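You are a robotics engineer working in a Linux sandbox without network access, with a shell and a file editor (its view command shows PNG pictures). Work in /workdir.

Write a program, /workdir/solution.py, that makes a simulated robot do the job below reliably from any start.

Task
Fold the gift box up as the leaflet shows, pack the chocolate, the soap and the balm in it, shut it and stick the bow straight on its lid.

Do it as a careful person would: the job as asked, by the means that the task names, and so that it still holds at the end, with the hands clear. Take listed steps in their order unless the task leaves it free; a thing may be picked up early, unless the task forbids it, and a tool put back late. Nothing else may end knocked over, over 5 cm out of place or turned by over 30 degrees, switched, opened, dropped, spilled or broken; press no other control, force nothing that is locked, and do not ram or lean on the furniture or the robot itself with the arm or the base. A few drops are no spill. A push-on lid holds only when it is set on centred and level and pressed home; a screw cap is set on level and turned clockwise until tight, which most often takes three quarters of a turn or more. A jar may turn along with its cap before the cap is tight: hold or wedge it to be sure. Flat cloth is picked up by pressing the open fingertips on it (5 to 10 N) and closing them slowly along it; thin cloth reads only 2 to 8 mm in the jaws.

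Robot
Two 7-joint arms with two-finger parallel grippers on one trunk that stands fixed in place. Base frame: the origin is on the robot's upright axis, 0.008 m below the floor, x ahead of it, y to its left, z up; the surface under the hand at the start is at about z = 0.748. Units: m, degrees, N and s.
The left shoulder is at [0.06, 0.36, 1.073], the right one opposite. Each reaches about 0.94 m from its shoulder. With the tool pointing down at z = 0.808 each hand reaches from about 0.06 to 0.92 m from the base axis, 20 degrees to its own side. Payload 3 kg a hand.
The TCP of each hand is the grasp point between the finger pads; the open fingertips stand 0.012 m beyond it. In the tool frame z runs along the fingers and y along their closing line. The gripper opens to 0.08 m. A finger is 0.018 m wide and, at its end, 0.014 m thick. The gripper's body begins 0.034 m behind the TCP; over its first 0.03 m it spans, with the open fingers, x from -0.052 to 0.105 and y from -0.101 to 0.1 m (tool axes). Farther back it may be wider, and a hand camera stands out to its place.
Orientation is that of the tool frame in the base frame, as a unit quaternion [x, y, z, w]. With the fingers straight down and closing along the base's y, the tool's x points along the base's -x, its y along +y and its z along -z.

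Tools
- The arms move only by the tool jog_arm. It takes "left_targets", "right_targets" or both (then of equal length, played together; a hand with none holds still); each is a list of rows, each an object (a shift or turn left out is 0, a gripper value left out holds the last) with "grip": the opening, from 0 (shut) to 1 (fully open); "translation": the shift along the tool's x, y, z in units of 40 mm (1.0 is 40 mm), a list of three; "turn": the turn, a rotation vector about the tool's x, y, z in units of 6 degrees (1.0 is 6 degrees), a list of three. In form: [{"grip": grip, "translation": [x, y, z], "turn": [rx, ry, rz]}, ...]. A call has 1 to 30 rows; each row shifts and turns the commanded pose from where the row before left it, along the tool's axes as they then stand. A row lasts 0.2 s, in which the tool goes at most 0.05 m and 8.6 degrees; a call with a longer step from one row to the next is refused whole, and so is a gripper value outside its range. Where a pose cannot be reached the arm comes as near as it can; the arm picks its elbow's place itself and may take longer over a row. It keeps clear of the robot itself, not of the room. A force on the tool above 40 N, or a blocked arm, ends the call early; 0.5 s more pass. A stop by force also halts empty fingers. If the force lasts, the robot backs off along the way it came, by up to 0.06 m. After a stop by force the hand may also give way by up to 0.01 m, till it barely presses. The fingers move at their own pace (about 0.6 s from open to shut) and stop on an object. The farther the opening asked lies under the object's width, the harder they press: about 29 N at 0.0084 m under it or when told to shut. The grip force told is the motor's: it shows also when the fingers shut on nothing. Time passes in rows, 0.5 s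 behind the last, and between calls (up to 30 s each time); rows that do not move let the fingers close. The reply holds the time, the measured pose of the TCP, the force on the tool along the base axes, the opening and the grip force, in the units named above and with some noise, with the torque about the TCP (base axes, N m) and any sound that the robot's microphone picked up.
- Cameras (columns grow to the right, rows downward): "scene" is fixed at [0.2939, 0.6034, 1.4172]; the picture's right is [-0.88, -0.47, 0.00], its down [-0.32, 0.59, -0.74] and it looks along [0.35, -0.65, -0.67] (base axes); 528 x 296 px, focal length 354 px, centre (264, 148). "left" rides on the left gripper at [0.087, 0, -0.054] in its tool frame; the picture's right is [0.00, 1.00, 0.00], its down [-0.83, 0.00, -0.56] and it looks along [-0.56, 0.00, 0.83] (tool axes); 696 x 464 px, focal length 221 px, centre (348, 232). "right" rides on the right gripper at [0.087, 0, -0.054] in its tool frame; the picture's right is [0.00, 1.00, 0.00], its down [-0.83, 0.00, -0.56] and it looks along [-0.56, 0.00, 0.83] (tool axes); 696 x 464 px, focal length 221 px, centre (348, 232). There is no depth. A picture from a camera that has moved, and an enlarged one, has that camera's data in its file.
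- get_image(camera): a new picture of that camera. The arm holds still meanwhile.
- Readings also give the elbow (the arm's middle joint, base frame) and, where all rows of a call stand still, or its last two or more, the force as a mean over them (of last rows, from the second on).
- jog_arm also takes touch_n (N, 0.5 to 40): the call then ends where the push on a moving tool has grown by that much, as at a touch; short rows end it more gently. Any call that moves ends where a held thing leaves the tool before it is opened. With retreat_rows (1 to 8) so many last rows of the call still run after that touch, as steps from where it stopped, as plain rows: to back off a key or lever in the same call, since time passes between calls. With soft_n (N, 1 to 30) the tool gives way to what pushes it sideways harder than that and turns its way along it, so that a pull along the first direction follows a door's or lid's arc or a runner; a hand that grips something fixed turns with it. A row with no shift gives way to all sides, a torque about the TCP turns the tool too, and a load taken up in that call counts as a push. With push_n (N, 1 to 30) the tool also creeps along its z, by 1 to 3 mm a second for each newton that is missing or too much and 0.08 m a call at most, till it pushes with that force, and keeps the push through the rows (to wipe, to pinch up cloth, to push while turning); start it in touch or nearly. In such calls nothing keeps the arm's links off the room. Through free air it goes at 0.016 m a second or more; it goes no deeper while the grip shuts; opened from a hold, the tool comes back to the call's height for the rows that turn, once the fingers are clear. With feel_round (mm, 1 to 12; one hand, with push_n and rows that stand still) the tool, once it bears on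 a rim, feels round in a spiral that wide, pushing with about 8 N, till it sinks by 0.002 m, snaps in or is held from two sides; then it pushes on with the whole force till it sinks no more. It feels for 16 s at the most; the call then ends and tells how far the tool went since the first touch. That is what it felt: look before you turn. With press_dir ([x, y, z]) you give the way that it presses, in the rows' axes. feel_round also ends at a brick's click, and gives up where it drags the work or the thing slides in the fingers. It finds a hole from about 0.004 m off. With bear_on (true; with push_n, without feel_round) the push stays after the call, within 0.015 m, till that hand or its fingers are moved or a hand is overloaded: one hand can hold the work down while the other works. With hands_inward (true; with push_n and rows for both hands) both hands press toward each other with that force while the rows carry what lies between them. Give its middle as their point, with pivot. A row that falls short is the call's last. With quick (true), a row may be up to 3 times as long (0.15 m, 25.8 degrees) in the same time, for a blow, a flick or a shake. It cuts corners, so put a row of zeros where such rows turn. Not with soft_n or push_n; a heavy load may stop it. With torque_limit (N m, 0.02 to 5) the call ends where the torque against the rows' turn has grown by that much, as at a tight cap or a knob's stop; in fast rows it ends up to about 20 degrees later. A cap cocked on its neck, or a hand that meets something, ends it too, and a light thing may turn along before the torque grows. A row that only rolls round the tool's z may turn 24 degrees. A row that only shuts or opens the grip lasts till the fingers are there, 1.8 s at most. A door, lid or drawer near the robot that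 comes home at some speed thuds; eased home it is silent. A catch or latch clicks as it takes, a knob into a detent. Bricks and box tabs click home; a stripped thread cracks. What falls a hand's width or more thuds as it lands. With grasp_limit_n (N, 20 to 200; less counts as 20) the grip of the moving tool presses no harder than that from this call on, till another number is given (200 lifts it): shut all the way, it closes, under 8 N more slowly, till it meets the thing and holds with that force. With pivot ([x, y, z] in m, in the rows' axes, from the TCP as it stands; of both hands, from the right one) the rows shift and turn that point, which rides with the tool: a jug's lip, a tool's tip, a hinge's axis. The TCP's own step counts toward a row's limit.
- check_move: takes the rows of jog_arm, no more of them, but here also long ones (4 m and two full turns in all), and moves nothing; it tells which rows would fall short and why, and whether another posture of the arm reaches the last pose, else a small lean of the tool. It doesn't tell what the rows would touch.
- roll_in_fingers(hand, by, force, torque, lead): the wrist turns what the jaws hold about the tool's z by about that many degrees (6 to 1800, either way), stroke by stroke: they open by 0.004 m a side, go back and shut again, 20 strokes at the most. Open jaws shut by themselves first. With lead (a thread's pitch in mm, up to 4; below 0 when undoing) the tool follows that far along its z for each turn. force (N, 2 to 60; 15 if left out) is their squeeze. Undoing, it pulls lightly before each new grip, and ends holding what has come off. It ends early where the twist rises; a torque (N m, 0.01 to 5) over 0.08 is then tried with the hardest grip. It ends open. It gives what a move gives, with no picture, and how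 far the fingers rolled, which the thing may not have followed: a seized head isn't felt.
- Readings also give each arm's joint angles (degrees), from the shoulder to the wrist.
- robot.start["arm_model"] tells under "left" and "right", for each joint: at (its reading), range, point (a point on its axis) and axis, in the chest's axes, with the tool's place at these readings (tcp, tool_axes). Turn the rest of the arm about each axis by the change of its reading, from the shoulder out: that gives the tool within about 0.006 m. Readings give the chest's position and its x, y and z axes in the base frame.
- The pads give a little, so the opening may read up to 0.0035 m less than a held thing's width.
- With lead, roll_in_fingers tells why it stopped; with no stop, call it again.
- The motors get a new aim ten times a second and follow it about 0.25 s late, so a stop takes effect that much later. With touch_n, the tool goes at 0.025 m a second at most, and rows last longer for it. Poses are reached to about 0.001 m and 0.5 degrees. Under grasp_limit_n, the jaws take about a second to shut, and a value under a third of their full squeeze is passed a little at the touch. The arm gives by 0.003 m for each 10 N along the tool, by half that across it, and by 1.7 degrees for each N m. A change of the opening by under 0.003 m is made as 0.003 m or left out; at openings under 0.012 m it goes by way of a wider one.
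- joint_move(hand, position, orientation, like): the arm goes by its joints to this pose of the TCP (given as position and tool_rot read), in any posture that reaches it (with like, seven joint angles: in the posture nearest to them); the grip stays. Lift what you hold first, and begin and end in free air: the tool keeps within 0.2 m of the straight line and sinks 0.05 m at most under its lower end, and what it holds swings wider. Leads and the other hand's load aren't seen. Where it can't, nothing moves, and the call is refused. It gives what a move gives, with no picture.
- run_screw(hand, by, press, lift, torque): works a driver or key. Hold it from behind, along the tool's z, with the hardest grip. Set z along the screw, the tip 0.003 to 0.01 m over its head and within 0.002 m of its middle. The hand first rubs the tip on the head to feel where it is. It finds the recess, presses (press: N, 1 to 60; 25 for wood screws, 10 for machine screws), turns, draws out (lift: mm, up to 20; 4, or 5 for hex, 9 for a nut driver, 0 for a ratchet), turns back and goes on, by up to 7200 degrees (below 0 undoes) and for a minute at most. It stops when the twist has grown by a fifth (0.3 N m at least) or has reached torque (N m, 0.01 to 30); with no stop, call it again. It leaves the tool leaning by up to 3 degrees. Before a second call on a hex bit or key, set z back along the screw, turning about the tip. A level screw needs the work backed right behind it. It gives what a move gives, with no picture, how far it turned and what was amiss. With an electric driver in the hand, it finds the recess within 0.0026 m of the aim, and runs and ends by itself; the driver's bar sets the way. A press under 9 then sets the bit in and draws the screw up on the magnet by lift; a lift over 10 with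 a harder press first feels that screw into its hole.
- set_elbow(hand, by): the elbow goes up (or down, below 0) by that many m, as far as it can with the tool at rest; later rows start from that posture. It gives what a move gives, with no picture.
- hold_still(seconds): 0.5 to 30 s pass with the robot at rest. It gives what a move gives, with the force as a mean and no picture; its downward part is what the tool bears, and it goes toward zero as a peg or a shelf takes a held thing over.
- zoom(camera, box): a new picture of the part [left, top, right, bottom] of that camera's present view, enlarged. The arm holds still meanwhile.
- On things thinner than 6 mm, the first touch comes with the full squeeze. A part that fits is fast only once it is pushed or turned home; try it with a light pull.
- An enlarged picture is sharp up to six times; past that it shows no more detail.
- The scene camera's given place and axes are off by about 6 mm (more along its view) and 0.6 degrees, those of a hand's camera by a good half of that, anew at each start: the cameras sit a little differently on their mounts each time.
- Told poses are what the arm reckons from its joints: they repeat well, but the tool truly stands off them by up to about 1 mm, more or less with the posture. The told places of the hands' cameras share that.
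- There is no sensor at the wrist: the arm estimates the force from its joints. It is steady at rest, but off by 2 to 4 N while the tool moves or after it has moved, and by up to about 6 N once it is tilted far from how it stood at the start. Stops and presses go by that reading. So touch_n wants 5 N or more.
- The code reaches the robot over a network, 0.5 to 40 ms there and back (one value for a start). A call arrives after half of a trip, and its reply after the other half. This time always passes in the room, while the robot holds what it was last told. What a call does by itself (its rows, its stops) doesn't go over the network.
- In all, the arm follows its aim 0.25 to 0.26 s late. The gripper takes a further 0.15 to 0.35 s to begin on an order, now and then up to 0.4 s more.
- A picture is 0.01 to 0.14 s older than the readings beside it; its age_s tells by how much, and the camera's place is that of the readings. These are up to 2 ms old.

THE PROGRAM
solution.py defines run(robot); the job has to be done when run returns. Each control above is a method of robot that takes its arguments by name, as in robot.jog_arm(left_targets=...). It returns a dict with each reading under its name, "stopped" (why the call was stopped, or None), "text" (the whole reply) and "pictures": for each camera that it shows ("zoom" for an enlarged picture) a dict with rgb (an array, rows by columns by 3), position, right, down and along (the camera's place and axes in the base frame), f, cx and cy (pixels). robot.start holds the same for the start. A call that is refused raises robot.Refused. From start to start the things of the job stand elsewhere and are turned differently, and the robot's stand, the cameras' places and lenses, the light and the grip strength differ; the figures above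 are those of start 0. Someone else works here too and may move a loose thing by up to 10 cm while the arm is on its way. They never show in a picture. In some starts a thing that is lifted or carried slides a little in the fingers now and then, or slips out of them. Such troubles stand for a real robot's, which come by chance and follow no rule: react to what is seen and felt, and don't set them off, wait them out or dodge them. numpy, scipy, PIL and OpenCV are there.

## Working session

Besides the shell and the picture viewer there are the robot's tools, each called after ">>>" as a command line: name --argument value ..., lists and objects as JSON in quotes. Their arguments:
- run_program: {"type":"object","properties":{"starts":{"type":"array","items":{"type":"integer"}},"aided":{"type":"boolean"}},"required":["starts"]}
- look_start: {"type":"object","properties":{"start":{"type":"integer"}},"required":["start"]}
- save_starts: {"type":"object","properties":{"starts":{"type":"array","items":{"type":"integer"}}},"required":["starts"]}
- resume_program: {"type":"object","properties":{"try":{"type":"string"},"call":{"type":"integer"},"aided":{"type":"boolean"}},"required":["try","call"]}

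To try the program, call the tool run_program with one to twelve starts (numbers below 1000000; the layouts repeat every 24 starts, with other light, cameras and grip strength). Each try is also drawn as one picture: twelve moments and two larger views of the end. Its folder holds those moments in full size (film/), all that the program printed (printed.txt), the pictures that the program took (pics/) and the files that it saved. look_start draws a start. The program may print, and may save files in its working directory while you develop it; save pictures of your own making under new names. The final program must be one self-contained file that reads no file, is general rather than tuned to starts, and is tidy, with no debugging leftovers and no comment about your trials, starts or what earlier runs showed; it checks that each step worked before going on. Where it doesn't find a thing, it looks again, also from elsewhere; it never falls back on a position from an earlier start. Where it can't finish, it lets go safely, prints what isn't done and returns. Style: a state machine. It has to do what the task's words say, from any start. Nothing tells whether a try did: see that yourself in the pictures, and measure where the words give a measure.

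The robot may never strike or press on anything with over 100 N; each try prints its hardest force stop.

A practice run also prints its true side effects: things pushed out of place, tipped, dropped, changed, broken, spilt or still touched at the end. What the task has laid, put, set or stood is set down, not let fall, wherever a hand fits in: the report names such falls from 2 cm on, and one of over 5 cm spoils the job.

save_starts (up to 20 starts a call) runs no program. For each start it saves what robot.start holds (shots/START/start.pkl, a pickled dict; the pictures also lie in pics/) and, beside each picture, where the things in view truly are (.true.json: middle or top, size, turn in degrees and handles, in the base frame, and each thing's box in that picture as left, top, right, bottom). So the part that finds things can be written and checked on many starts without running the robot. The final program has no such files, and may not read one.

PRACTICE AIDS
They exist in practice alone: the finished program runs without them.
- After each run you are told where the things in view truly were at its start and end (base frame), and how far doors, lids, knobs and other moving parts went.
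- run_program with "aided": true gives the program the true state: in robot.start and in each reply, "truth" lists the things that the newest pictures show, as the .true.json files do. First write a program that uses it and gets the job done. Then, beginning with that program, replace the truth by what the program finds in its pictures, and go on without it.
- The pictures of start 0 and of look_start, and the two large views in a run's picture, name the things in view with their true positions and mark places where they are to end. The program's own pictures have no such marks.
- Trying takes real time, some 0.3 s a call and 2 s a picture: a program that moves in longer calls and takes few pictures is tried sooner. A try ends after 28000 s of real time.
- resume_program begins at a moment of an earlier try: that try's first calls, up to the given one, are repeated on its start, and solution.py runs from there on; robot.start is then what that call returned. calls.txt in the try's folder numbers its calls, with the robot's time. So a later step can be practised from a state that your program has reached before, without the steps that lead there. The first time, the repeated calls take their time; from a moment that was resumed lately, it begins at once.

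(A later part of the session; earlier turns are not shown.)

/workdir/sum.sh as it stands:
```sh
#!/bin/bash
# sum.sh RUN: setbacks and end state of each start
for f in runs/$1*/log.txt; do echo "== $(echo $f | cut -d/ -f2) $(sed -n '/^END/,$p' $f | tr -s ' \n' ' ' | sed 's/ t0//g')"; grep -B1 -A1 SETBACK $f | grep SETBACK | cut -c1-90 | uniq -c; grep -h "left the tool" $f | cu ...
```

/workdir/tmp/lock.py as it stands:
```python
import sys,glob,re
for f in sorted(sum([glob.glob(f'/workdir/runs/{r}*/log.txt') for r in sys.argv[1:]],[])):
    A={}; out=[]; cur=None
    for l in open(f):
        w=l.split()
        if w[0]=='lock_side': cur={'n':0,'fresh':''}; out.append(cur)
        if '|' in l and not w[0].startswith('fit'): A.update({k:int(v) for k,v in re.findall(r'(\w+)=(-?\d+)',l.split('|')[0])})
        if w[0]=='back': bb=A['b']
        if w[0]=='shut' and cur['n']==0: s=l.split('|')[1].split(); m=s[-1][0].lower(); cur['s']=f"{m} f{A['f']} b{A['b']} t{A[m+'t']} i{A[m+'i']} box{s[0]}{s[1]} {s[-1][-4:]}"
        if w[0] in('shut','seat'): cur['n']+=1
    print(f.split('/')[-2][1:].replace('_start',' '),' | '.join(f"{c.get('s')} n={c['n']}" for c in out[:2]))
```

>>> run_program --starts '[57,63,66,67,68,69,70,71]' --aided true

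```text
start 57: the program ran to its end; ended at 529 s after 314 calls; force stops 0; side effects: none; picture: runs/066_start57/film.png
truly, at the start (base frame, m): gift box middle [0.591, 0.204, 0.744], turned -109.0 degrees; chocolate middle [0.548, -0.192, 0.759], turned -92.0 degrees; gift box inside top [0.594, 0.203, 0.745], turned -109.0 degrees; soap middle [0.536, -0.105, 0.76], turned -92.0 degrees; balm middle [0.631, -0.109, 0.759], turned -92.0 degrees; bow middle [0.703, -0.185, 0.762], turned -92.0 degrees; gift box front wall middle [0.51, 0.232, 0.744], turned to 0.0 degrees (shut 90.0, open 0.0); gift box left front ear middle [0.545, 0.334, 0.744], turned to -0.0 degrees (shut 90.0, open 0.0); gift box left outer wall middle [0.628, 0.314, 0.744], turned to -0.0 degrees (shut 90.0, open 0.0); gift board middle [0.619, -0.152, 0.747], turned -92.0 degrees; gift box left wall top middle [0.638, 0.345, 0.744], turned to 0.0 degrees (shut 90.0, open 0.0); gift box left inner wall middle [0.648, 0.375, 0.744], turned to 0.0 degrees (shut 90.0, open 0.0); gift box back wall middle [0.672, 0.177, 0.744], turned to -0.0 degrees (shut 90.0, open 0.0); gift box left back ear middle [0.705, 0.28, 0.744], turned to 0.0 degrees (shut 90.0, open 0.0); gift box right front ear middle [0.476, 0.129, 0.744], turned to -0.0 degrees (shut 90.0, open 0.0); gift box right outer wall middle [0.554, 0.094, 0.744], turned to -0.0 degrees (shut 90.0, open 0.0)
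truly, at the end (base frame, m): bow middle [0.566, 0.085, 0.814], turned -86.0 degrees; gift board middle [0.619, -0.151, 0.747], turned -92.0 degrees; gift box left wall top middle [0.558, 0.19, 0.804], turned to 90.2 degrees (shut 90.0, open 0.0); gift box right wall top middle [0.569, 0.023, 0.804], turned to 89.5 degrees (shut 90.0, open 0.0); gift box left outer wall middle [0.558, 0.192, 0.774], turned to 89.6 degrees (shut 90.0, open 0.0); gift box left lid wing middle [0.558, 0.185, 0.779], turned to 88.3 degrees (shut 90.0, open 0.0); gift box right outer wall middle [0.569, 0.021, 0.774], turned to 89.6 degrees (shut 90.0, open 0.0); gift box left inner wall middle [0.558, 0.188, 0.774], turned to 89.8 degrees (shut 90.0, open 0.0); gift box right lid wing middle [0.568, 0.029, 0.779], turned to 89.0 degrees (shut 90.0, open 0.0); gift box right inner wall middle [0.569, 0.026, 0.774], turned to 89.8 degrees (shut 90.0, open 0.0); gift box lid middle [0.564, 0.107, 0.802], turned to 91.5 degrees (shut 90.0, open 0.0); gift box front wall middle [0.507, 0.103, 0.773], turned to 89.4 degrees (shut 90.0, open 0.0); gift box tuck flap middle [0.51, 0.103, 0.773], turned to 88.0 degrees (shut 90.0, open 0.0); gift box back wall middle [0.619, 0.11, 0.774], turned to 90.7 degrees (shut 90.0, open 0.0)
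truly, parts that move: gift box front wall turns from 90 (shut) to 0 (open) degrees: 0 at the start, -3.9 to 90.2 on the way, 89.4 at the end; gift box left front ear turns from 90 (shut) to 0 (open) degrees: -0 at the start, -0 to 137.9 on the way, 89.5 at the end; gift box left outer wall turns from 90 (shut) to 0 (open) degrees: -0 at the start, -0.4 to 90.4 on the way, 89.6 at the end; gift box left wall top turns from 90 (shut) to 0 (open) degrees: 0 at the start, 0 to 103.7 on the way, 90.2 at the end; gift box left inner wall turns from 90 (shut) to 0 (open) degrees: 0 at the start, 0 to 101.3 on the way, 89.8 at the end; gift box back wall turns from 90 (shut) to 0 (open) degrees: -0 at the start, -0.6 to 139.8 on the way, 90.7 at the end; gift box left back ear turns from 90 (shut) to 0 (open) degrees: 0 at the start, -1.2 to 144.4 on the way, 89.5 at the end; gift box right front ear turns from 90 (shut) to 0 (open) degrees: -0 at the start, -0 to 137.4 on the way, 89.5 at the end

start 63: the program ran to its end; ended at 252 s after 169 calls; force stops 3, the hardest at 40 N; side effects: none; picture: runs/066_start63/film.png
truly, at the start (base frame, m): gift box middle [0.627, 0.254, 0.737], turned -68.0 degrees; chocolate middle [0.611, -0.157, 0.752], turned -93.0 degrees; gift box inside top [0.631, 0.256, 0.738], turned -68.0 degrees; soap middle [0.601, -0.071, 0.753], turned -93.0 degrees; balm middle [0.696, -0.076, 0.753], turned -93.0 degrees; bow middle [0.767, -0.153, 0.756], turned -93.0 degrees; gift box left front ear middle [0.508, 0.322, 0.737], turned to -0.0 degrees (shut 90.0, open 0.0); gift board middle [0.683, -0.118, 0.74], turned -93.0 degrees; gift box front wall middle [0.548, 0.222, 0.737], turned to 0.0 degrees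 (shut 90.0, open 0.0); gift box left outer wall middle [0.583, 0.362, 0.737], turned to -0.0 degrees (shut 90.0, open 0.0); gift box left wall top middle [0.571, 0.391, 0.737], turned to 0.0 degrees (shut 90.0, open 0.0); gift box left inner wall middle [0.559, 0.421, 0.737], turned to 0.0 degrees (shut 90.0, open 0.0); gift box left back ear middle [0.664, 0.386, 0.737], turned to 0.0 degrees (shut 90.0, open 0.0); gift box right front ear middle [0.59, 0.122, 0.737], turned to -0.0 degrees (shut 90.0, open 0.0); gift box back wall middle [0.707, 0.287, 0.737], turned to -0.0 degrees (shut 90.0, open 0.0); gift box right outer wall middle [0.671, 0.147, 0.737], turned to -0.0 degrees (shut 90.0, open 0.0)
truly, at the end (base frame, m): gift box middle [0.605, 0.227, 0.776], turned -85.0 degrees; chocolate middle [0.611, -0.157, 0.752], turned -93.0 degrees; gift box inside top [0.608, 0.227, 0.774], turned -85.0 degrees; soap middle [0.601, -0.071, 0.753], turned -93.0 degrees; balm middle [0.696, -0.076, 0.753], turned -93.0 degrees; bow middle [0.767, -0.153, 0.756], turned -93.0 degrees; gift box right front ear middle [0.58, 0.116, 0.843], turned to -0.0 degrees (shut 90.0, open 0.0); gift box left front ear middle [0.559, 0.331, 0.842], turned to -1.4 degrees (shut 90.0, open 0.0); gift box right inner wall middle [0.62, 0.048, 0.775], turned to -11.2 degrees (shut 90.0, open 0.0); gift box left inner wall middle [0.589, 0.406, 0.777], turned to 0.1 degrees (shut 90.0, open 0.0); gift box right wall top middle [0.62, 0.079, 0.778], turned to 1.1 degrees (shut 90.0, open 0.0); gift box left wall top middle [0.591, 0.374, 0.776], turned to 0.5 degrees (shut 90.0, open 0.0); gift board middle [0.683, -0.118, 0.74], turned -93.0 degrees; gift box right outer wall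 middle [0.616, 0.111, 0.777], turned to 2.0 degrees (shut 90.0, open 0.0); gift box left outer wall middle [0.594, 0.342, 0.776], turned to 1.0 degrees (shut 90.0, open 0.0); gift box right back ear middle [0.681, 0.126, 0.751], turned to 16.1 degrees (shut 90.0, open 0.0)
truly, parts that move: gift box left front ear turns from 90 (shut) to 0 (open) degrees: -0 at the start, -2.2 to -0 on the way, -1.4 at the end; gift box front wall turns from 90 (shut) to 0 (open) degrees: 0 at the start, -4.5 to 93.8 on the way, 56.9 at the end; gift box left outer wall turns from 90 (shut) to 0 (open) degrees: -0 at the start, -1.7 to 2.6 on the way, 1 at the end; gift box left wall top turns from 90 (shut) to 0 (open) degrees: 0 at the start, 0 to 0.7 on the way, 0.5 at the end; gift box left inner wall turns from 90 (shut) to 0 (open) degrees: 0 at the start, 0 to 0.3 on the way, 0.1 at the end; gift box left back ear turns from 90 (shut) to 0 (open) degrees: 0 at the start, -1.4 to 0.5 on the way, -0.2 at the end; gift box right front ear turns from 90 (shut) to 0 (open) degrees: -0 at the start, -7 to 2.1 on the way, -0 at the end; gift box back wall turns from 90 (shut) to 0 (open) degrees: -0 at the start, -2.2 to 141.9 on the way, 57.4 at the end
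fold_back: the right hand does not hold the card
let_go: a pose is out of reach
fold_ears: the fingers did not get round the back ear
hold_front: the box is not seen as expected
hold_front: the box is not seen as expected
hold_front: the box is not seen as expected
hold_front: the box is not seen as expected
Not done: fold the box, pack the chocolate, pack the soap, pack the balm, shut the lid, stick the bow on

start 66: the program ran to its end; ended at 539 s after 315 calls; force stops 0; side effects: none; picture: runs/066_start66/film.png
truly, at the start (base frame, m): gift box middle [0.65, 0.252, 0.751], turned -67.0 degrees; chocolate middle [0.776, -0.073, 0.766], turned 77.0 degrees; gift box inside top [0.653, 0.254, 0.752], turned -67.0 degrees; soap middle [0.771, -0.16, 0.767], turned 77.0 degrees; balm middle [0.679, -0.139, 0.766], turned 77.0 degrees; bow middle [0.622, -0.051, 0.769], turned 77.0 degrees; gift box left front ear middle [0.529, 0.318, 0.751], turned to -0.0 degrees (shut 90.0, open 0.0); gift box front wall middle [0.571, 0.218, 0.751], turned to 0.0 degrees (shut 90.0, open 0.0); gift box left outer wall middle [0.604, 0.358, 0.751], turned to -0.0 degrees (shut 90.0, open 0.0); gift box left wall top middle [0.591, 0.388, 0.751], turned to 0.0 degrees (shut 90.0, open 0.0); gift box left inner wall middle [0.578, 0.417, 0.751], turned to 0.0 degrees (shut 90.0, open 0.0); gift board middle [0.698, -0.1, 0.754], turned 77.0 degrees; gift box left back ear middle [0.684, 0.385, 0.751], turned to 0.0 degrees (shut 90.0, open 0.0); gift box right front ear middle [0.615, 0.119, 0.751], turned to -0.0 degrees (shut 90.0, open 0.0); gift box back wall middle [0.729, 0.286, 0.751], turned to -0.0 degrees (shut 90.0, open 0.0); gift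 box right outer wall middle [0.695, 0.145, 0.751], turned to -0.0 degrees (shut 90.0, open 0.0)
truly, at the end (base frame, m): bow middle [0.562, 0.167, 0.821], turned 93.0 degrees; gift box left wall top middle [0.554, 0.27, 0.811], turned to 90.1 degrees (shut 90.0, open 0.0); gift box right wall top middle [0.564, 0.103, 0.811], turned to 88.9 degrees (shut 90.0, open 0.0); gift board middle [0.698, -0.099, 0.754], turned 77.0 degrees; gift box left outer wall middle [0.554, 0.272, 0.781], turned to 89.6 degrees (shut 90.0, open 0.0); gift box right outer wall middle [0.564, 0.1, 0.781], turned to 89.6 degrees (shut 90.0, open 0.0); gift box left lid wing middle [0.554, 0.264, 0.786], turned to 88.1 degrees (shut 90.0, open 0.0); gift box right lid wing middle [0.563, 0.108, 0.786], turned to 88.7 degrees (shut 90.0, open 0.0); gift box left inner wall middle [0.554, 0.268, 0.781], turned to 90.0 degrees (shut 90.0, open 0.0); gift box right inner wall middle [0.564, 0.105, 0.781], turned to 90.7 degrees (shut 90.0, open 0.0); gift box lid middle [0.559, 0.186, 0.809], turned to 91.4 degrees (shut 90.0, open 0.0); gift box front wall middle [0.503, 0.183, 0.78], turned to 89.3 degrees (shut 90.0, open 0.0); gift box tuck flap middle [0.505, 0.183, 0.78], turned to 88.1 degrees (shut 90.0, open 0.0); gift box back wall middle [0.615, 0.19, 0.781], turned to 90.7 degrees (shut 90.0, open 0.0)
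truly, parts that move: gift box left front ear turns from 90 (shut) to 0 (open) degrees: -0 at the start, -0 to 137.4 on the way, 89.5 at the end; gift box front wall turns from 90 (shut) to 0 (open) degrees: 0 at the start, -4.1 to 90.3 on the way, 89.3 at the end; gift box left outer wall turns from 90 (shut) to 0 (open) degrees: -0 at the start, -1.4 to 90.4 on the way, 89.6 at the end; gift box left wall top turns from 90 (shut) to 0 (open) degrees: 0 at the start, 0 to 103.6 on the way, 90.1 at the end; gift box left inner wall turns from 90 (shut) to 0 (open) degrees: 0 at the start, 0 to 103.2 on the way, 90 at the end; gift box left back ear turns from 90 (shut) to 0 (open) degrees: 0 at the start, -1 to 142.8 on the way, 89.5 at the end; gift box right front ear turns from 90 (shut) to 0 (open) degrees: -0 at the start, -0 to 137.8 on the way, 89.5 at the end; gift box back wall turns from 90 (shut) to 0 (open) degrees: -0 at the start, -0.6 to 141.6 on the way, 90.7 at the end

start 67: the program ran to its end; ended at 529 s after 308 calls; force stops 0; side effects: none; picture: runs/066_start67/film.png
truly, at the start (base frame, m): gift box middle [0.6, 0.074, 0.738], turned -84.0 degrees; chocolate middle [0.636, -0.328, 0.753], turned -71.0 degrees; gift box inside top [0.604, 0.075, 0.739], turned -84.0 degrees; soap middle [0.594, -0.251, 0.754], turned -71.0 degrees; balm middle [0.684, -0.221, 0.754], turned -71.0 degrees; bow middle [0.779, -0.266, 0.756], turned -71.0 degrees; gift box left front ear middle [0.505, 0.173, 0.738], turned to -0.0 degrees (shut 90.0, open 0.0); gift box front wall middle [0.515, 0.065, 0.738], turned to 0.0 degrees (shut 90.0, open 0.0); gift box left outer wall middle [0.588, 0.19, 0.738], turned to -0.0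 degrees (shut 90.0, open 0.0); gift board middle [0.689, -0.265, 0.741], turned -71.0 degrees; gift box left wall top middle [0.584, 0.222, 0.738], turned to 0.0 degrees (shut 90.0, open 0.0); gift box left inner wall middle [0.581, 0.254, 0.738], turned to 0.0 degrees (shut 90.0, open 0.0); gift box right front ear middle [0.528, -0.042, 0.738], turned to -0.0 degrees (shut 90.0, open 0.0); gift box left back ear middle [0.673, 0.191, 0.738], turned to 0.0 degrees (shut 90.0, open 0.0); gift box back wall middle [0.686, 0.083, 0.738], turned to -0.0 degrees (shut 90.0, open 0.0); gift box right inner wall middle [0.619, -0.105, 0.738], turned to 0.0 degrees (shut 90.0, open 0.0)
truly, at the end (base frame, m): bow middle [0.561, 0.028, 0.808], turned -89.0 degrees; gift box left wall top middle [0.56, 0.133, 0.798], turned to 90.5 degrees (shut 90.0, open 0.0); gift box right wall top middle [0.561, -0.034, 0.798], turned to 90.3 degrees (shut 90.0, open 0.0); gift board middle [0.688, -0.265, 0.741], turned -71.0 degrees; gift box left outer wall middle [0.56, 0.135, 0.768], turned to 89.6 degrees (shut 90.0, open 0.0); gift box left lid wing middle [0.56, 0.128, 0.774], turned to 88.1 degrees (shut 90.0, open 0.0); gift box left inner wall middle [0.56, 0.131, 0.769], turned to 89.6 degrees (shut 90.0, open 0.0); gift box right outer wall middle [0.561, -0.037, 0.768], turned to 89.6 degrees (shut 90.0, open 0.0); gift box right lid wing middle [0.561, -0.029, 0.774], turned to 88.4 degrees (shut 90.0, open 0.0); gift box right inner wall middle [0.561, -0.032, 0.769], turned to 89.6 degrees (shut 90.0, open 0.0); gift box lid middle [0.561, 0.049, 0.796], turned to 91.5 degrees (shut 90.0, open 0.0); gift box front wall middle [0.504, 0.049, 0.768], turned to 89.4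 degrees (shut 90.0, open 0.0); gift box back wall middle [0.616, 0.05, 0.768], turned to 90.7 degrees (shut 90.0, open 0.0)
truly, parts that move: gift box left front ear turns from 90 (shut) to 0 (open) degrees: -0 at the start, -0 to 137.5 on the way, 89.5 at the end; gift box front wall turns from 90 (shut) to 0 (open) degrees: 0 at the start, -4 to 90.6 on the way, 89.4 at the end; gift box left outer wall turns from 90 (shut) to 0 (open) degrees: -0 at the start, -1 to 90.4 on the way, 89.6 at the end; gift box left wall top turns from 90 (shut) to 0 (open) degrees: 0 at the start, 0 to 103.6 on the way, 90.5 at the end; gift box left inner wall turns from 90 (shut) to 0 (open) degrees: 0 at the start, 0 to 102.9 on the way, 89.6 at the end; gift box right front ear turns from 90 (shut) to 0 (open) degrees: -0 at the start, -0 to 137.2 on the way, 89.5 at the end; gift box left back ear turns from 90 (shut) to 0 (open) degrees: 0 at the start, -1.2 to 143.5 on the way, 89.5 at the end; gift box back wall turns from 90 (shut) to 0 (open) degrees: -0 at the start, -0.6 to 141.1 on the way, 90.7 at the end

start 68: the program ran to its end; ended at 523 s after 308 calls; force stops 0; side effects: none; picture: runs/066_start68/film.png
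truly, at the start (base frame, m): gift box middle [0.624, 0.213, 0.735], turned -89.0 degrees; chocolate middle [0.641, -0.172, 0.75], turned -83.0 degrees; gift box inside top [0.628, 0.213, 0.736], turned -89.0 degrees; soap middle [0.615, -0.088, 0.751], turned -83.0 degrees; balm middle [0.71, -0.076, 0.75], turned -83.0 degrees; bow middle [0.793, -0.14, 0.753], turned -83.0 degrees; gift box left outer wall middle [0.621, 0.329, 0.735], turned to -0.0 degrees (shut 90.0, open 0.0); gift box left front ear middle [0.537, 0.319, 0.735], turned to -0.0 degrees (shut 90.0, open 0.0); gift box left wall top middle [0.62, 0.361, 0.735], turned to 0.0 degrees (shut 90.0, open 0.0); gift box left inner wall middle [0.619, 0.393, 0.735], turned to 0.0 degrees (shut 90.0, open 0.0); gift box left back ear middle [0.706, 0.323, 0.735], turned to 0.0 degrees (shut 90.0, open 0.0); gift box front wall middle [0.538, 0.211, 0.735], turned to 0.0 degrees (shut 90.0, open 0.0); gift box back wall middle [0.71, 0.215, 0.735], turned to -0.0 degrees (shut 90.0, open 0.0); gift board middle [0.705, -0.12, 0.738], turned -83.0 degrees; gift box left lid wing middle [0.794, 0.318, 0.735], turned to 0.0 degrees (shut 90.0, open 0.0); gift box right front ear middle [0.542, 0.103, 0.735], turned to -0.0 degrees (shut 90.0, open 0.0)
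truly, at the end (base frame, m): bow middle [0.56, 0.156, 0.805], turned -88.0 degrees; gift box right wall top middle [0.561, 0.091, 0.795], turned to 89.1 degrees (shut 90.0, open 0.0); gift box left wall top middle [0.556, 0.258, 0.795], turned to 90.7 degrees (shut 90.0, open 0.0); gift box right outer wall middle [0.561, 0.089, 0.765], turned to 89.6 degrees (shut 90.0, open 0.0); gift box left outer wall middle [0.556, 0.261, 0.765], turned to 89.6 degrees (shut 90.0, open 0.0); gift box right lid wing middle [0.561, 0.097, 0.77], turned to 88.7 degrees (shut 90.0, open 0.0); gift board middle [0.705, -0.12, 0.738], turned -83.0 degrees; gift box left lid wing middle [0.556, 0.253, 0.77], turned to 88.1 degrees (shut 90.0, open 0.0); gift box right inner wall middle [0.561, 0.094, 0.765], turned to 90.5 degrees (shut 90.0, open 0.0); gift box left inner wall middle [0.556, 0.256, 0.765], turned to 89.4 degrees (shut 90.0, open 0.0); gift box lid middle [0.559, 0.175, 0.793], turned to 91.5 degrees (shut 90.0, open 0.0); gift box front wall middle [0.502, 0.173, 0.765], turned to 89.4 degrees (shut 90.0, open 0.0); gift box tuck flap middle [0.504, 0.173, 0.764], turned to 88.1 degrees (shut 90.0, open 0.0); gift box back wall middle [0.614, 0.176, 0.765], turned to 90.7 degrees (shut 90.0, open 0.0)
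truly, parts that move: gift box left outer wall turns from 90 (shut) to 0 (open) degrees: -0 at the start, -1.6 to 90.4 on the way, 89.6 at the end; gift box left front ear turns from 90 (shut) to 0 (open) degrees: -0 at the start, -0 to 137.7 on the way, 89.5 at the end; gift box left wall top turns from 90 (shut) to 0 (open) degrees: 0 at the start, 0 to 103.6 on the way, 90.7 at the end; gift box left inner wall turns from 90 (shut) to 0 (open) degrees: 0 at the start, 0 to 101.2 on the way, 89.4 at the end; gift box left back ear turns from 90 (shut) to 0 (open) degrees: 0 at the start, -1.1 to 144.2 on the way, 89.5 at the end; gift box front wall turns from 90 (shut) to 0 (open) degrees: 0 at the start, -4 to 90.6 on the way, 89.4 at the end; gift box back wall turns from 90 (shut) to 0 (open) degrees: -0 at the start, -0.6 to 141.7 on the way, 90.7 at the end; gift box left lid wing turns from 90 (shut) to 0 (open) degrees: 0 at the start, 0 to 104.5 on the way, 88.1 at the end

start 69: the program ran to its end; ended at 565 s after 342 calls; force stops 0; side effects: none; picture: runs/066_start69/film.png
truly, at the start (base frame, m): gift box middle [0.58, 0.16, 0.747], turned -86.0 degrees; chocolate middle [0.63, -0.194, 0.762], turned -82.0 degrees; gift box inside top [0.584, 0.16, 0.748], turned -86.0 degrees; soap middle [0.603, -0.111, 0.763], turned -82.0 degrees; balm middle [0.697, -0.097, 0.763], turned -82.0 degrees; bow middle [0.781, -0.159, 0.765], turned -82.0 degrees; gift box left back ear middle [0.658, 0.273, 0.747], turned to 0.0 degrees (shut 90.0, open 0.0); gift box left outer wall middle [0.573, 0.275, 0.747], turned to -0.0 degrees (shut 90.0, open 0.0); gift box left wall top middle [0.571, 0.308, 0.747], turned to 0.0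 degrees (shut 90.0, open 0.0); gift box left inner wall middle [0.569, 0.339, 0.747], turned to 0.0 degrees (shut 90.0, open 0.0); gift box back wall middle [0.666, 0.165, 0.747], turned to -0.0 degrees (shut 90.0, open 0.0); gift box left lid wing middle [0.746, 0.27, 0.747], turned to 0.0 degrees (shut 90.0, open 0.0); gift box left front ear middle [0.489, 0.262, 0.747], turned to -0.0 degrees (shut 90.0, open 0.0); gift box lid middle [0.751, 0.17, 0.747], turned to -0.0 degrees (shut 90.0, open 0.0); gift box front wall middle [0.495, 0.154, 0.747], turned to 0.0 degrees (shut 90.0, open 0.0); gift board middle [0.693, -0.141, 0.75], turned -82.0 degrees
truly, at the end (base frame, m): bow middle [0.56, 0.149, 0.817], turned -83.0 degrees; gift board middle [0.692, -0.141, 0.75], turned -82.0 degrees; gift box left wall top middle [0.551, 0.252, 0.807], turned to 90.8 degrees (shut 90.0, open 0.0); gift box right wall top middle [0.569, 0.086, 0.807], turned to 89.8 degrees (shut 90.0, open 0.0); gift box left outer wall middle [0.551, 0.255, 0.777], turned to 89.6 degrees (shut 90.0, open 0.0); gift box right outer wall middle [0.57, 0.084, 0.777], turned to 89.6 degrees (shut 90.0, open 0.0); gift box left lid wing middle [0.551, 0.247, 0.782], turned to 88.1 degrees (shut 90.0, open 0.0); gift box left inner wall middle [0.551, 0.25, 0.778], turned to 89.4 degrees (shut 90.0, open 0.0); gift box right lid wing middle [0.568, 0.091, 0.782], turned to 88.0 degrees (shut 90.0, open 0.0); gift box right inner wall middle [0.569, 0.088, 0.778], turned to 90.4 degrees (shut 90.0, open 0.0); gift box lid middle [0.56, 0.169, 0.805], turned to 91.4 degrees (shut 90.0, open 0.0); gift box front wall middle [0.504, 0.163, 0.777], turned to 89.3 degrees (shut 90.0, open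 0.0); gift box tuck flap middle [0.506, 0.163, 0.776], turned to 88.2 degrees (shut 90.0, open 0.0); gift box back wall middle [0.615, 0.175, 0.777], turned to 90.8 degrees (shut 90.0, open 0.0)
truly, parts that move: gift box left back ear turns from 90 (shut) to 0 (open) degrees: 0 at the start, -1.2 to 144.2 on the way, 89.5 at the end; gift box left outer wall turns from 90 (shut) to 0 (open) degrees: -0 at the start, -1.3 to 90.4 on the way, 89.6 at the end; gift box left wall top turns from 90 (shut) to 0 (open) degrees: 0 at the start, 0 to 103.6 on the way, 90.8 at the end; gift box left inner wall turns from 90 (shut) to 0 (open) degrees: 0 at the start, 0 to 101.3 on the way, 89.4 at the end; gift box back wall turns from 90 (shut) to 0 (open) degrees: -0 at the start, -0.6 to 140.6 on the way, 90.8 at the end; gift box left lid wing turns from 90 (shut) to 0 (open) degrees: 0 at the start, 0 to 103.7 on the way, 88.1 at the end; gift box left front ear turns from 90 (shut) to 0 (open) degrees: -0 at the start, -0 to 137.9 on the way, 89.5 at the end; gift box lid turns from 90 (shut) to 0 (open) degrees: -0 at the start, -52.8 to 91.5 on the way, 91.4 at the end
pack_gift: the soap is not in the hand

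start 70: the program ran to its end; ended at 596 s after 373 calls; force stops 0; side effects: none; picture: runs/066_start70/film.png
truly, at the start (base frame, m): gift box middle [0.625, 0.227, 0.75], turned -83.0 degrees; chocolate middle [0.678, -0.197, 0.765], turned -83.0 degrees; gift box inside top [0.629, 0.228, 0.751], turned -83.0 degrees; soap middle [0.653, -0.113, 0.766], turned -83.0 degrees; balm middle [0.747, -0.102, 0.766], turned -83.0 degrees; bow middle [0.83, -0.165, 0.769], turned -83.0 degrees; gift box front wall middle [0.54, 0.216, 0.75], turned to 0.0 degrees (shut 90.0, open 0.0); gift box left front ear middle [0.528, 0.324, 0.75], turned to -0.0 degrees (shut 90.0, open 0.0); gift box right front ear middle [0.555, 0.109, 0.75], turned to -0.0 degrees (shut 90.0, open 0.0); gift board middle [0.742, -0.146, 0.753], turned -83.0 degrees; gift box left outer wall middle [0.611, 0.342, 0.75], turned to -0.0 degrees (shut 90.0, open 0.0); gift box right outer wall middle [0.64, 0.112, 0.75], turned to -0.0 degrees (shut 90.0, open 0.0); gift box left wall top middle [0.607, 0.374, 0.75], turned to 0.0 degrees (shut 90.0, open 0.0); gift box right wall top middle [0.644, 0.08, 0.75], turned to 0.0 degrees (shut 90.0, open 0.0); gift box left inner wall middle [0.603, 0.406, 0.75], turned to 0.0 degrees (shut 90.0, open 0.0); gift box back wall middle [0.711, 0.238, 0.75], turned to -0.0 degrees (shut 90.0, open 0.0)
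truly, at the end (base frame, m): bow middle [0.562, 0.113, 0.821], turned -59.0 degrees; gift box left wall top middle [0.552, 0.215, 0.81], turned to 89.5 degrees (shut 90.0, open 0.0); gift box right wall top middle [0.568, 0.049, 0.81], turned to 88.9 degrees (shut 90.0, open 0.0); gift box left outer wall middle [0.551, 0.218, 0.781], turned to 89.6 degrees (shut 90.0, open 0.0); gift box right outer wall middle [0.568, 0.047, 0.781], turned to 89.6 degrees (shut 90.0, open 0.0); gift box left lid wing middle [0.552, 0.21, 0.786], turned to 88.1 degrees (shut 90.0, open 0.0); gift box right lid wing middle [0.567, 0.055, 0.786], turned to 89.0 degrees (shut 90.0, open 0.0); gift box left inner wall middle [0.552, 0.213, 0.781], turned to 90.7 degrees (shut 90.0, open 0.0); gift box right inner wall middle [0.568, 0.052, 0.781], turned to 90.4 degrees (shut 90.0, open 0.0); gift board middle [0.742, -0.145, 0.753], turned -83.0 degrees; gift box lid middle [0.56, 0.132, 0.808], turned to 91.5 degrees (shut 90.0, open 0.0); gift box front wall middle [0.504, 0.127, 0.78], turned to 89.4 degrees (shut 90.0, open 0.0); gift box tuck flap middle [0.506, 0.127, 0.779], turned to 88.0 degrees (shut 90.0, open 0.0); gift box back wall middle [0.615, 0.138, 0.78], turned to 90.7 degrees (shut 90.0, open 0.0)
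truly, parts that move: gift box front wall turns from 90 (shut) to 0 (open) degrees: 0 at the start, -4.4 to 90.1 on the way, 89.4 at the end; gift box left front ear turns from 90 (shut) to 0 (open) degrees: -0 at the start, -0 to 137.7 on the way, 89.5 at the end; gift box right front ear turns from 90 (shut) to 0 (open) degrees: -0 at the start, -0 to 138.2 on the way, 89.5 at the end; gift box left outer wall turns from 90 (shut) to 0 (open) degrees: -0 at the start, -1.3 to 90.4 on the way, 89.6 at the end; gift box right outer wall turns from 90 (shut) to 0 (open) degrees: -0 at the start, -1.4 to 90.4 on the way, 89.6 at the end; gift box left wall top turns from 90 (shut) to 0 (open) degrees: 0 at the start, 0 to 104 on the way, 89.5 at the end; gift box right wall top turns from 90 (shut) to 0 (open) degrees: 0 at the start, 0 to 95.6 on the way, 88.9 at the end; gift box left inner wall turns from 90 (shut) to 0 (open) degrees: 0 at the start, 0 to 104.5 on the way, 90.7 at the end
pick_gift: the balm is not in the hand
pick_gift: the balm is not in the hand
lay_bow: the bow is not in the hand

start 71: the program ran to its end; ended at 535 s after 317 calls; force stops 1, the hardest at 40 N; side effects: none; picture: runs/066_start71/film.png
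truly, at the start (base frame, m): gift box middle [0.594, 0.216, 0.735], turned -89.0 degrees; chocolate middle [0.755, -0.047, 0.75], turned 95.0 degrees; gift box inside top [0.598, 0.216, 0.736], turned -89.0 degrees; soap middle [0.778, -0.132, 0.751], turned 95.0 degrees; balm middle [0.683, -0.14, 0.751], turned 95.0 degrees; bow middle [0.602, -0.074, 0.753], turned 95.0 degrees; gift board middle [0.689, -0.097, 0.738], turned 95.0 degrees; gift box left outer wall middle [0.593, 0.332, 0.735], turned to -0.0 degrees (shut 90.0, open 0.0); gift box back wall middle [0.68, 0.217, 0.735], turned to -0.0 degrees (shut 90.0, open 0.0); gift box left back ear middle [0.677, 0.325, 0.735], turned to 0.0 degrees (shut 90.0, open 0.0); gift box front wall middle [0.509, 0.215, 0.735], turned to 0.0 degrees (shut 90.0, open 0.0); gift box left wall top middle [0.592, 0.364, 0.735], turned to 0.0 degrees (shut 90.0, open 0.0); gift box left front ear middle [0.508, 0.323, 0.735], turned to -0.0 degrees (shut 90.0, open 0.0); gift box left inner wall middle [0.592, 0.396, 0.735], turned to 0.0 degrees (shut 90.0, open 0.0); gift box right outer wall middle [0.596, 0.1, 0.735], turned to -0.0 degrees (shut 90.0, open 0.0); gift box lid middle [0.765, 0.218, 0.735], turned to 0.0 degrees (shut 90.0, open 0.0)
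truly, at the end (base frame, m): bow middle [0.558, 0.176, 0.805], turned 93.0 degrees; gift box left wall top middle [0.55, 0.28, 0.795], turned to 90.1 degrees (shut 90.0, open 0.0); gift box right wall top middle [0.559, 0.113, 0.795], turned to 89.2 degrees (shut 90.0, open 0.0); gift board middle [0.689, -0.097, 0.738], turned 95.0 degrees; gift box left outer wall middle [0.55, 0.282, 0.765], turned to 89.6 degrees (shut 90.0, open 0.0); gift box right outer wall middle [0.559, 0.11, 0.765], turned to 89.6 degrees (shut 90.0, open 0.0); gift box left lid wing middle [0.55, 0.274, 0.771], turned to 88.1 degrees (shut 90.0, open 0.0); gift box left inner wall middle [0.55, 0.278, 0.766], turned to 90.1 degrees (shut 90.0, open 0.0); gift box right lid wing middle [0.558, 0.118, 0.771], turned to 88.4 degrees (shut 90.0, open 0.0); gift box right inner wall middle [0.558, 0.115, 0.766], turned to 90.7 degrees (shut 90.0, open 0.0); gift box lid middle [0.555, 0.196, 0.793], turned to 91.5 degrees (shut 90.0, open 0.0); gift box front wall middle [0.498, 0.194, 0.765], turned to 89.4 degrees (shut 90.0, open 0.0); gift box tuck flap middle [0.5, 0.194, 0.764], turned to 88.1 degrees (shut 90.0, open 0.0); gift box back wall middle [0.61, 0.199, 0.765], turned to 90.7 degrees (shut 90.0, open 0.0)
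truly, parts that move: gift box left outer wall turns from 90 (shut) to 0 (open) degrees: -0 at the start, -1.4 to 90.4 on the way, 89.6 at the end; gift box back wall turns from 90 (shut) to 0 (open) degrees: -0 at the start, -0.6 to 141.6 on the way, 90.7 at the end; gift box left back ear turns from 90 (shut) to 0 (open) degrees: 0 at the start, -1.1 to 141.6 on the way, 89.5 at the end; gift box front wall turns from 90 (shut) to 0 (open) degrees: 0 at the start, -3.9 to 90.4 on the way, 89.4 at the end; gift box left wall top turns from 90 (shut) to 0 (open) degrees: 0 at the start, 0 to 103.6 on the way, 90.1 at the end; gift box left front ear turns from 90 (shut) to 0 (open) degrees: -0 at the start, -0 to 137.2 on the way, 89.5 at the end; gift box left inner wall turns from 90 (shut) to 0 (open) degrees: 0 at the start, 0 to 103.3 on the way, 90.1 at the end; gift box right outer wall turns from 90 (shut) to 0 (open) degrees: -0 at the start, -1.9 to 90.4 on the way, 89.6 at the end
```

```bash
cd /workdir; ./sum.sh 066; python3 tmp/lock.py 066
```

```text
== 066_start57 END 529.1 chocolate -33,4,9 y-0 soap 22,-21,10 y-0 balm 25,31,9 y-32 bow 21,2,70 y1 t2 
== 066_start63 
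      1 SETBACK the right hand does not hold the card
      1 SETBACK a pose is out of reach
      1 SETBACK the fingers did not get round the back ear
      4 SETBACK the box is not seen as expected
== 066_start66 END 538.5 chocolate -30,6,10 y180 soap 25,-19,11 y-179 balm 25,32,10 y169 bow 20,3,71 y180 t2 
== 066_start67 END 529.0 chocolate -32,10,9 y-0 soap 21,-17,10 y-0 balm 27,32,10 y17 bow 21,1,70 y1 t2 
== 066_start68 END 523.1 chocolate -30,6,9 y-1 soap 22,-18,10 y-1 balm 27,31,9 y7 bow 19,2,70 y0 t2 
== 066_start69 END 564.7 chocolate -32,6,9 y-0 soap 22,-18,10 y1 balm 26,31,10 y8 bow 19,-2,70 y1 t2 
      1 SETBACK the soap is not in the hand
   ! 339.2 stopped in row 5 (right hand): the held
== 066_start70 END 595.8 chocolate -32,7,9 y-1 soap 23,-18,10 y-2 balm 27,32,10 y10 bow 19,1,71 y25 t2 
      2 SETBACK the balm is not in the hand
      1 SETBACK the bow is not in the hand
   ! 352.2 stopped in row 2 (right hand): the held
   ! 547.7 stopped in row 5 (right hand): the held
== 066_start71 END 535.0 chocolate -28,8,9 y-179 soap 23,-18,10 y179 balm 28,33,10 y-174 bow 20,4,70 y-180 t2 
66 57 r f89 b83 t72 i108 box0,2,0y-0 w6.5 n=10 | l f89 b91 t79 i101 box0,2,0y0 w6.5 n=5
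66 63 
66 66 r f90 b84 t76 i105 box0,3,1y1 w6.5 n=5 | l f90 b90 t77 i103 box0,1,1y-0 w6.5 n=5
66 67 r f90 b84 t74 i106 box0,2,0y0 w6.3 n=5 | l f90 b90 t78 i103 box-1,1,0y-0 w6.3 n=5
66 68 r f90 b84 t72 i107 box1,1,0y1 w7.4 n=5 | l f90 b90 t79 i101 box0,1,0y0 w6.4 n=5
66 69 r f88 b85 t75 i106 box-1,2,0y-0 w6.4 n=5 | l f90 b90 t79 i101 box0,2,0y-0 w6.4 n=5
66 70 r f90 b84 t76 i104 box-1,2,0y-0 w6.5 n=5 | l f90 b89 t76 i104 box-1,1,0y-0 w6.5 n=5
66 71 r f89 b84 t72 i108 box-1,2,0y0 w6.3 n=10 | l f89 b89 t77 i103 box-1,1,0y0 w6.3 n=5
```

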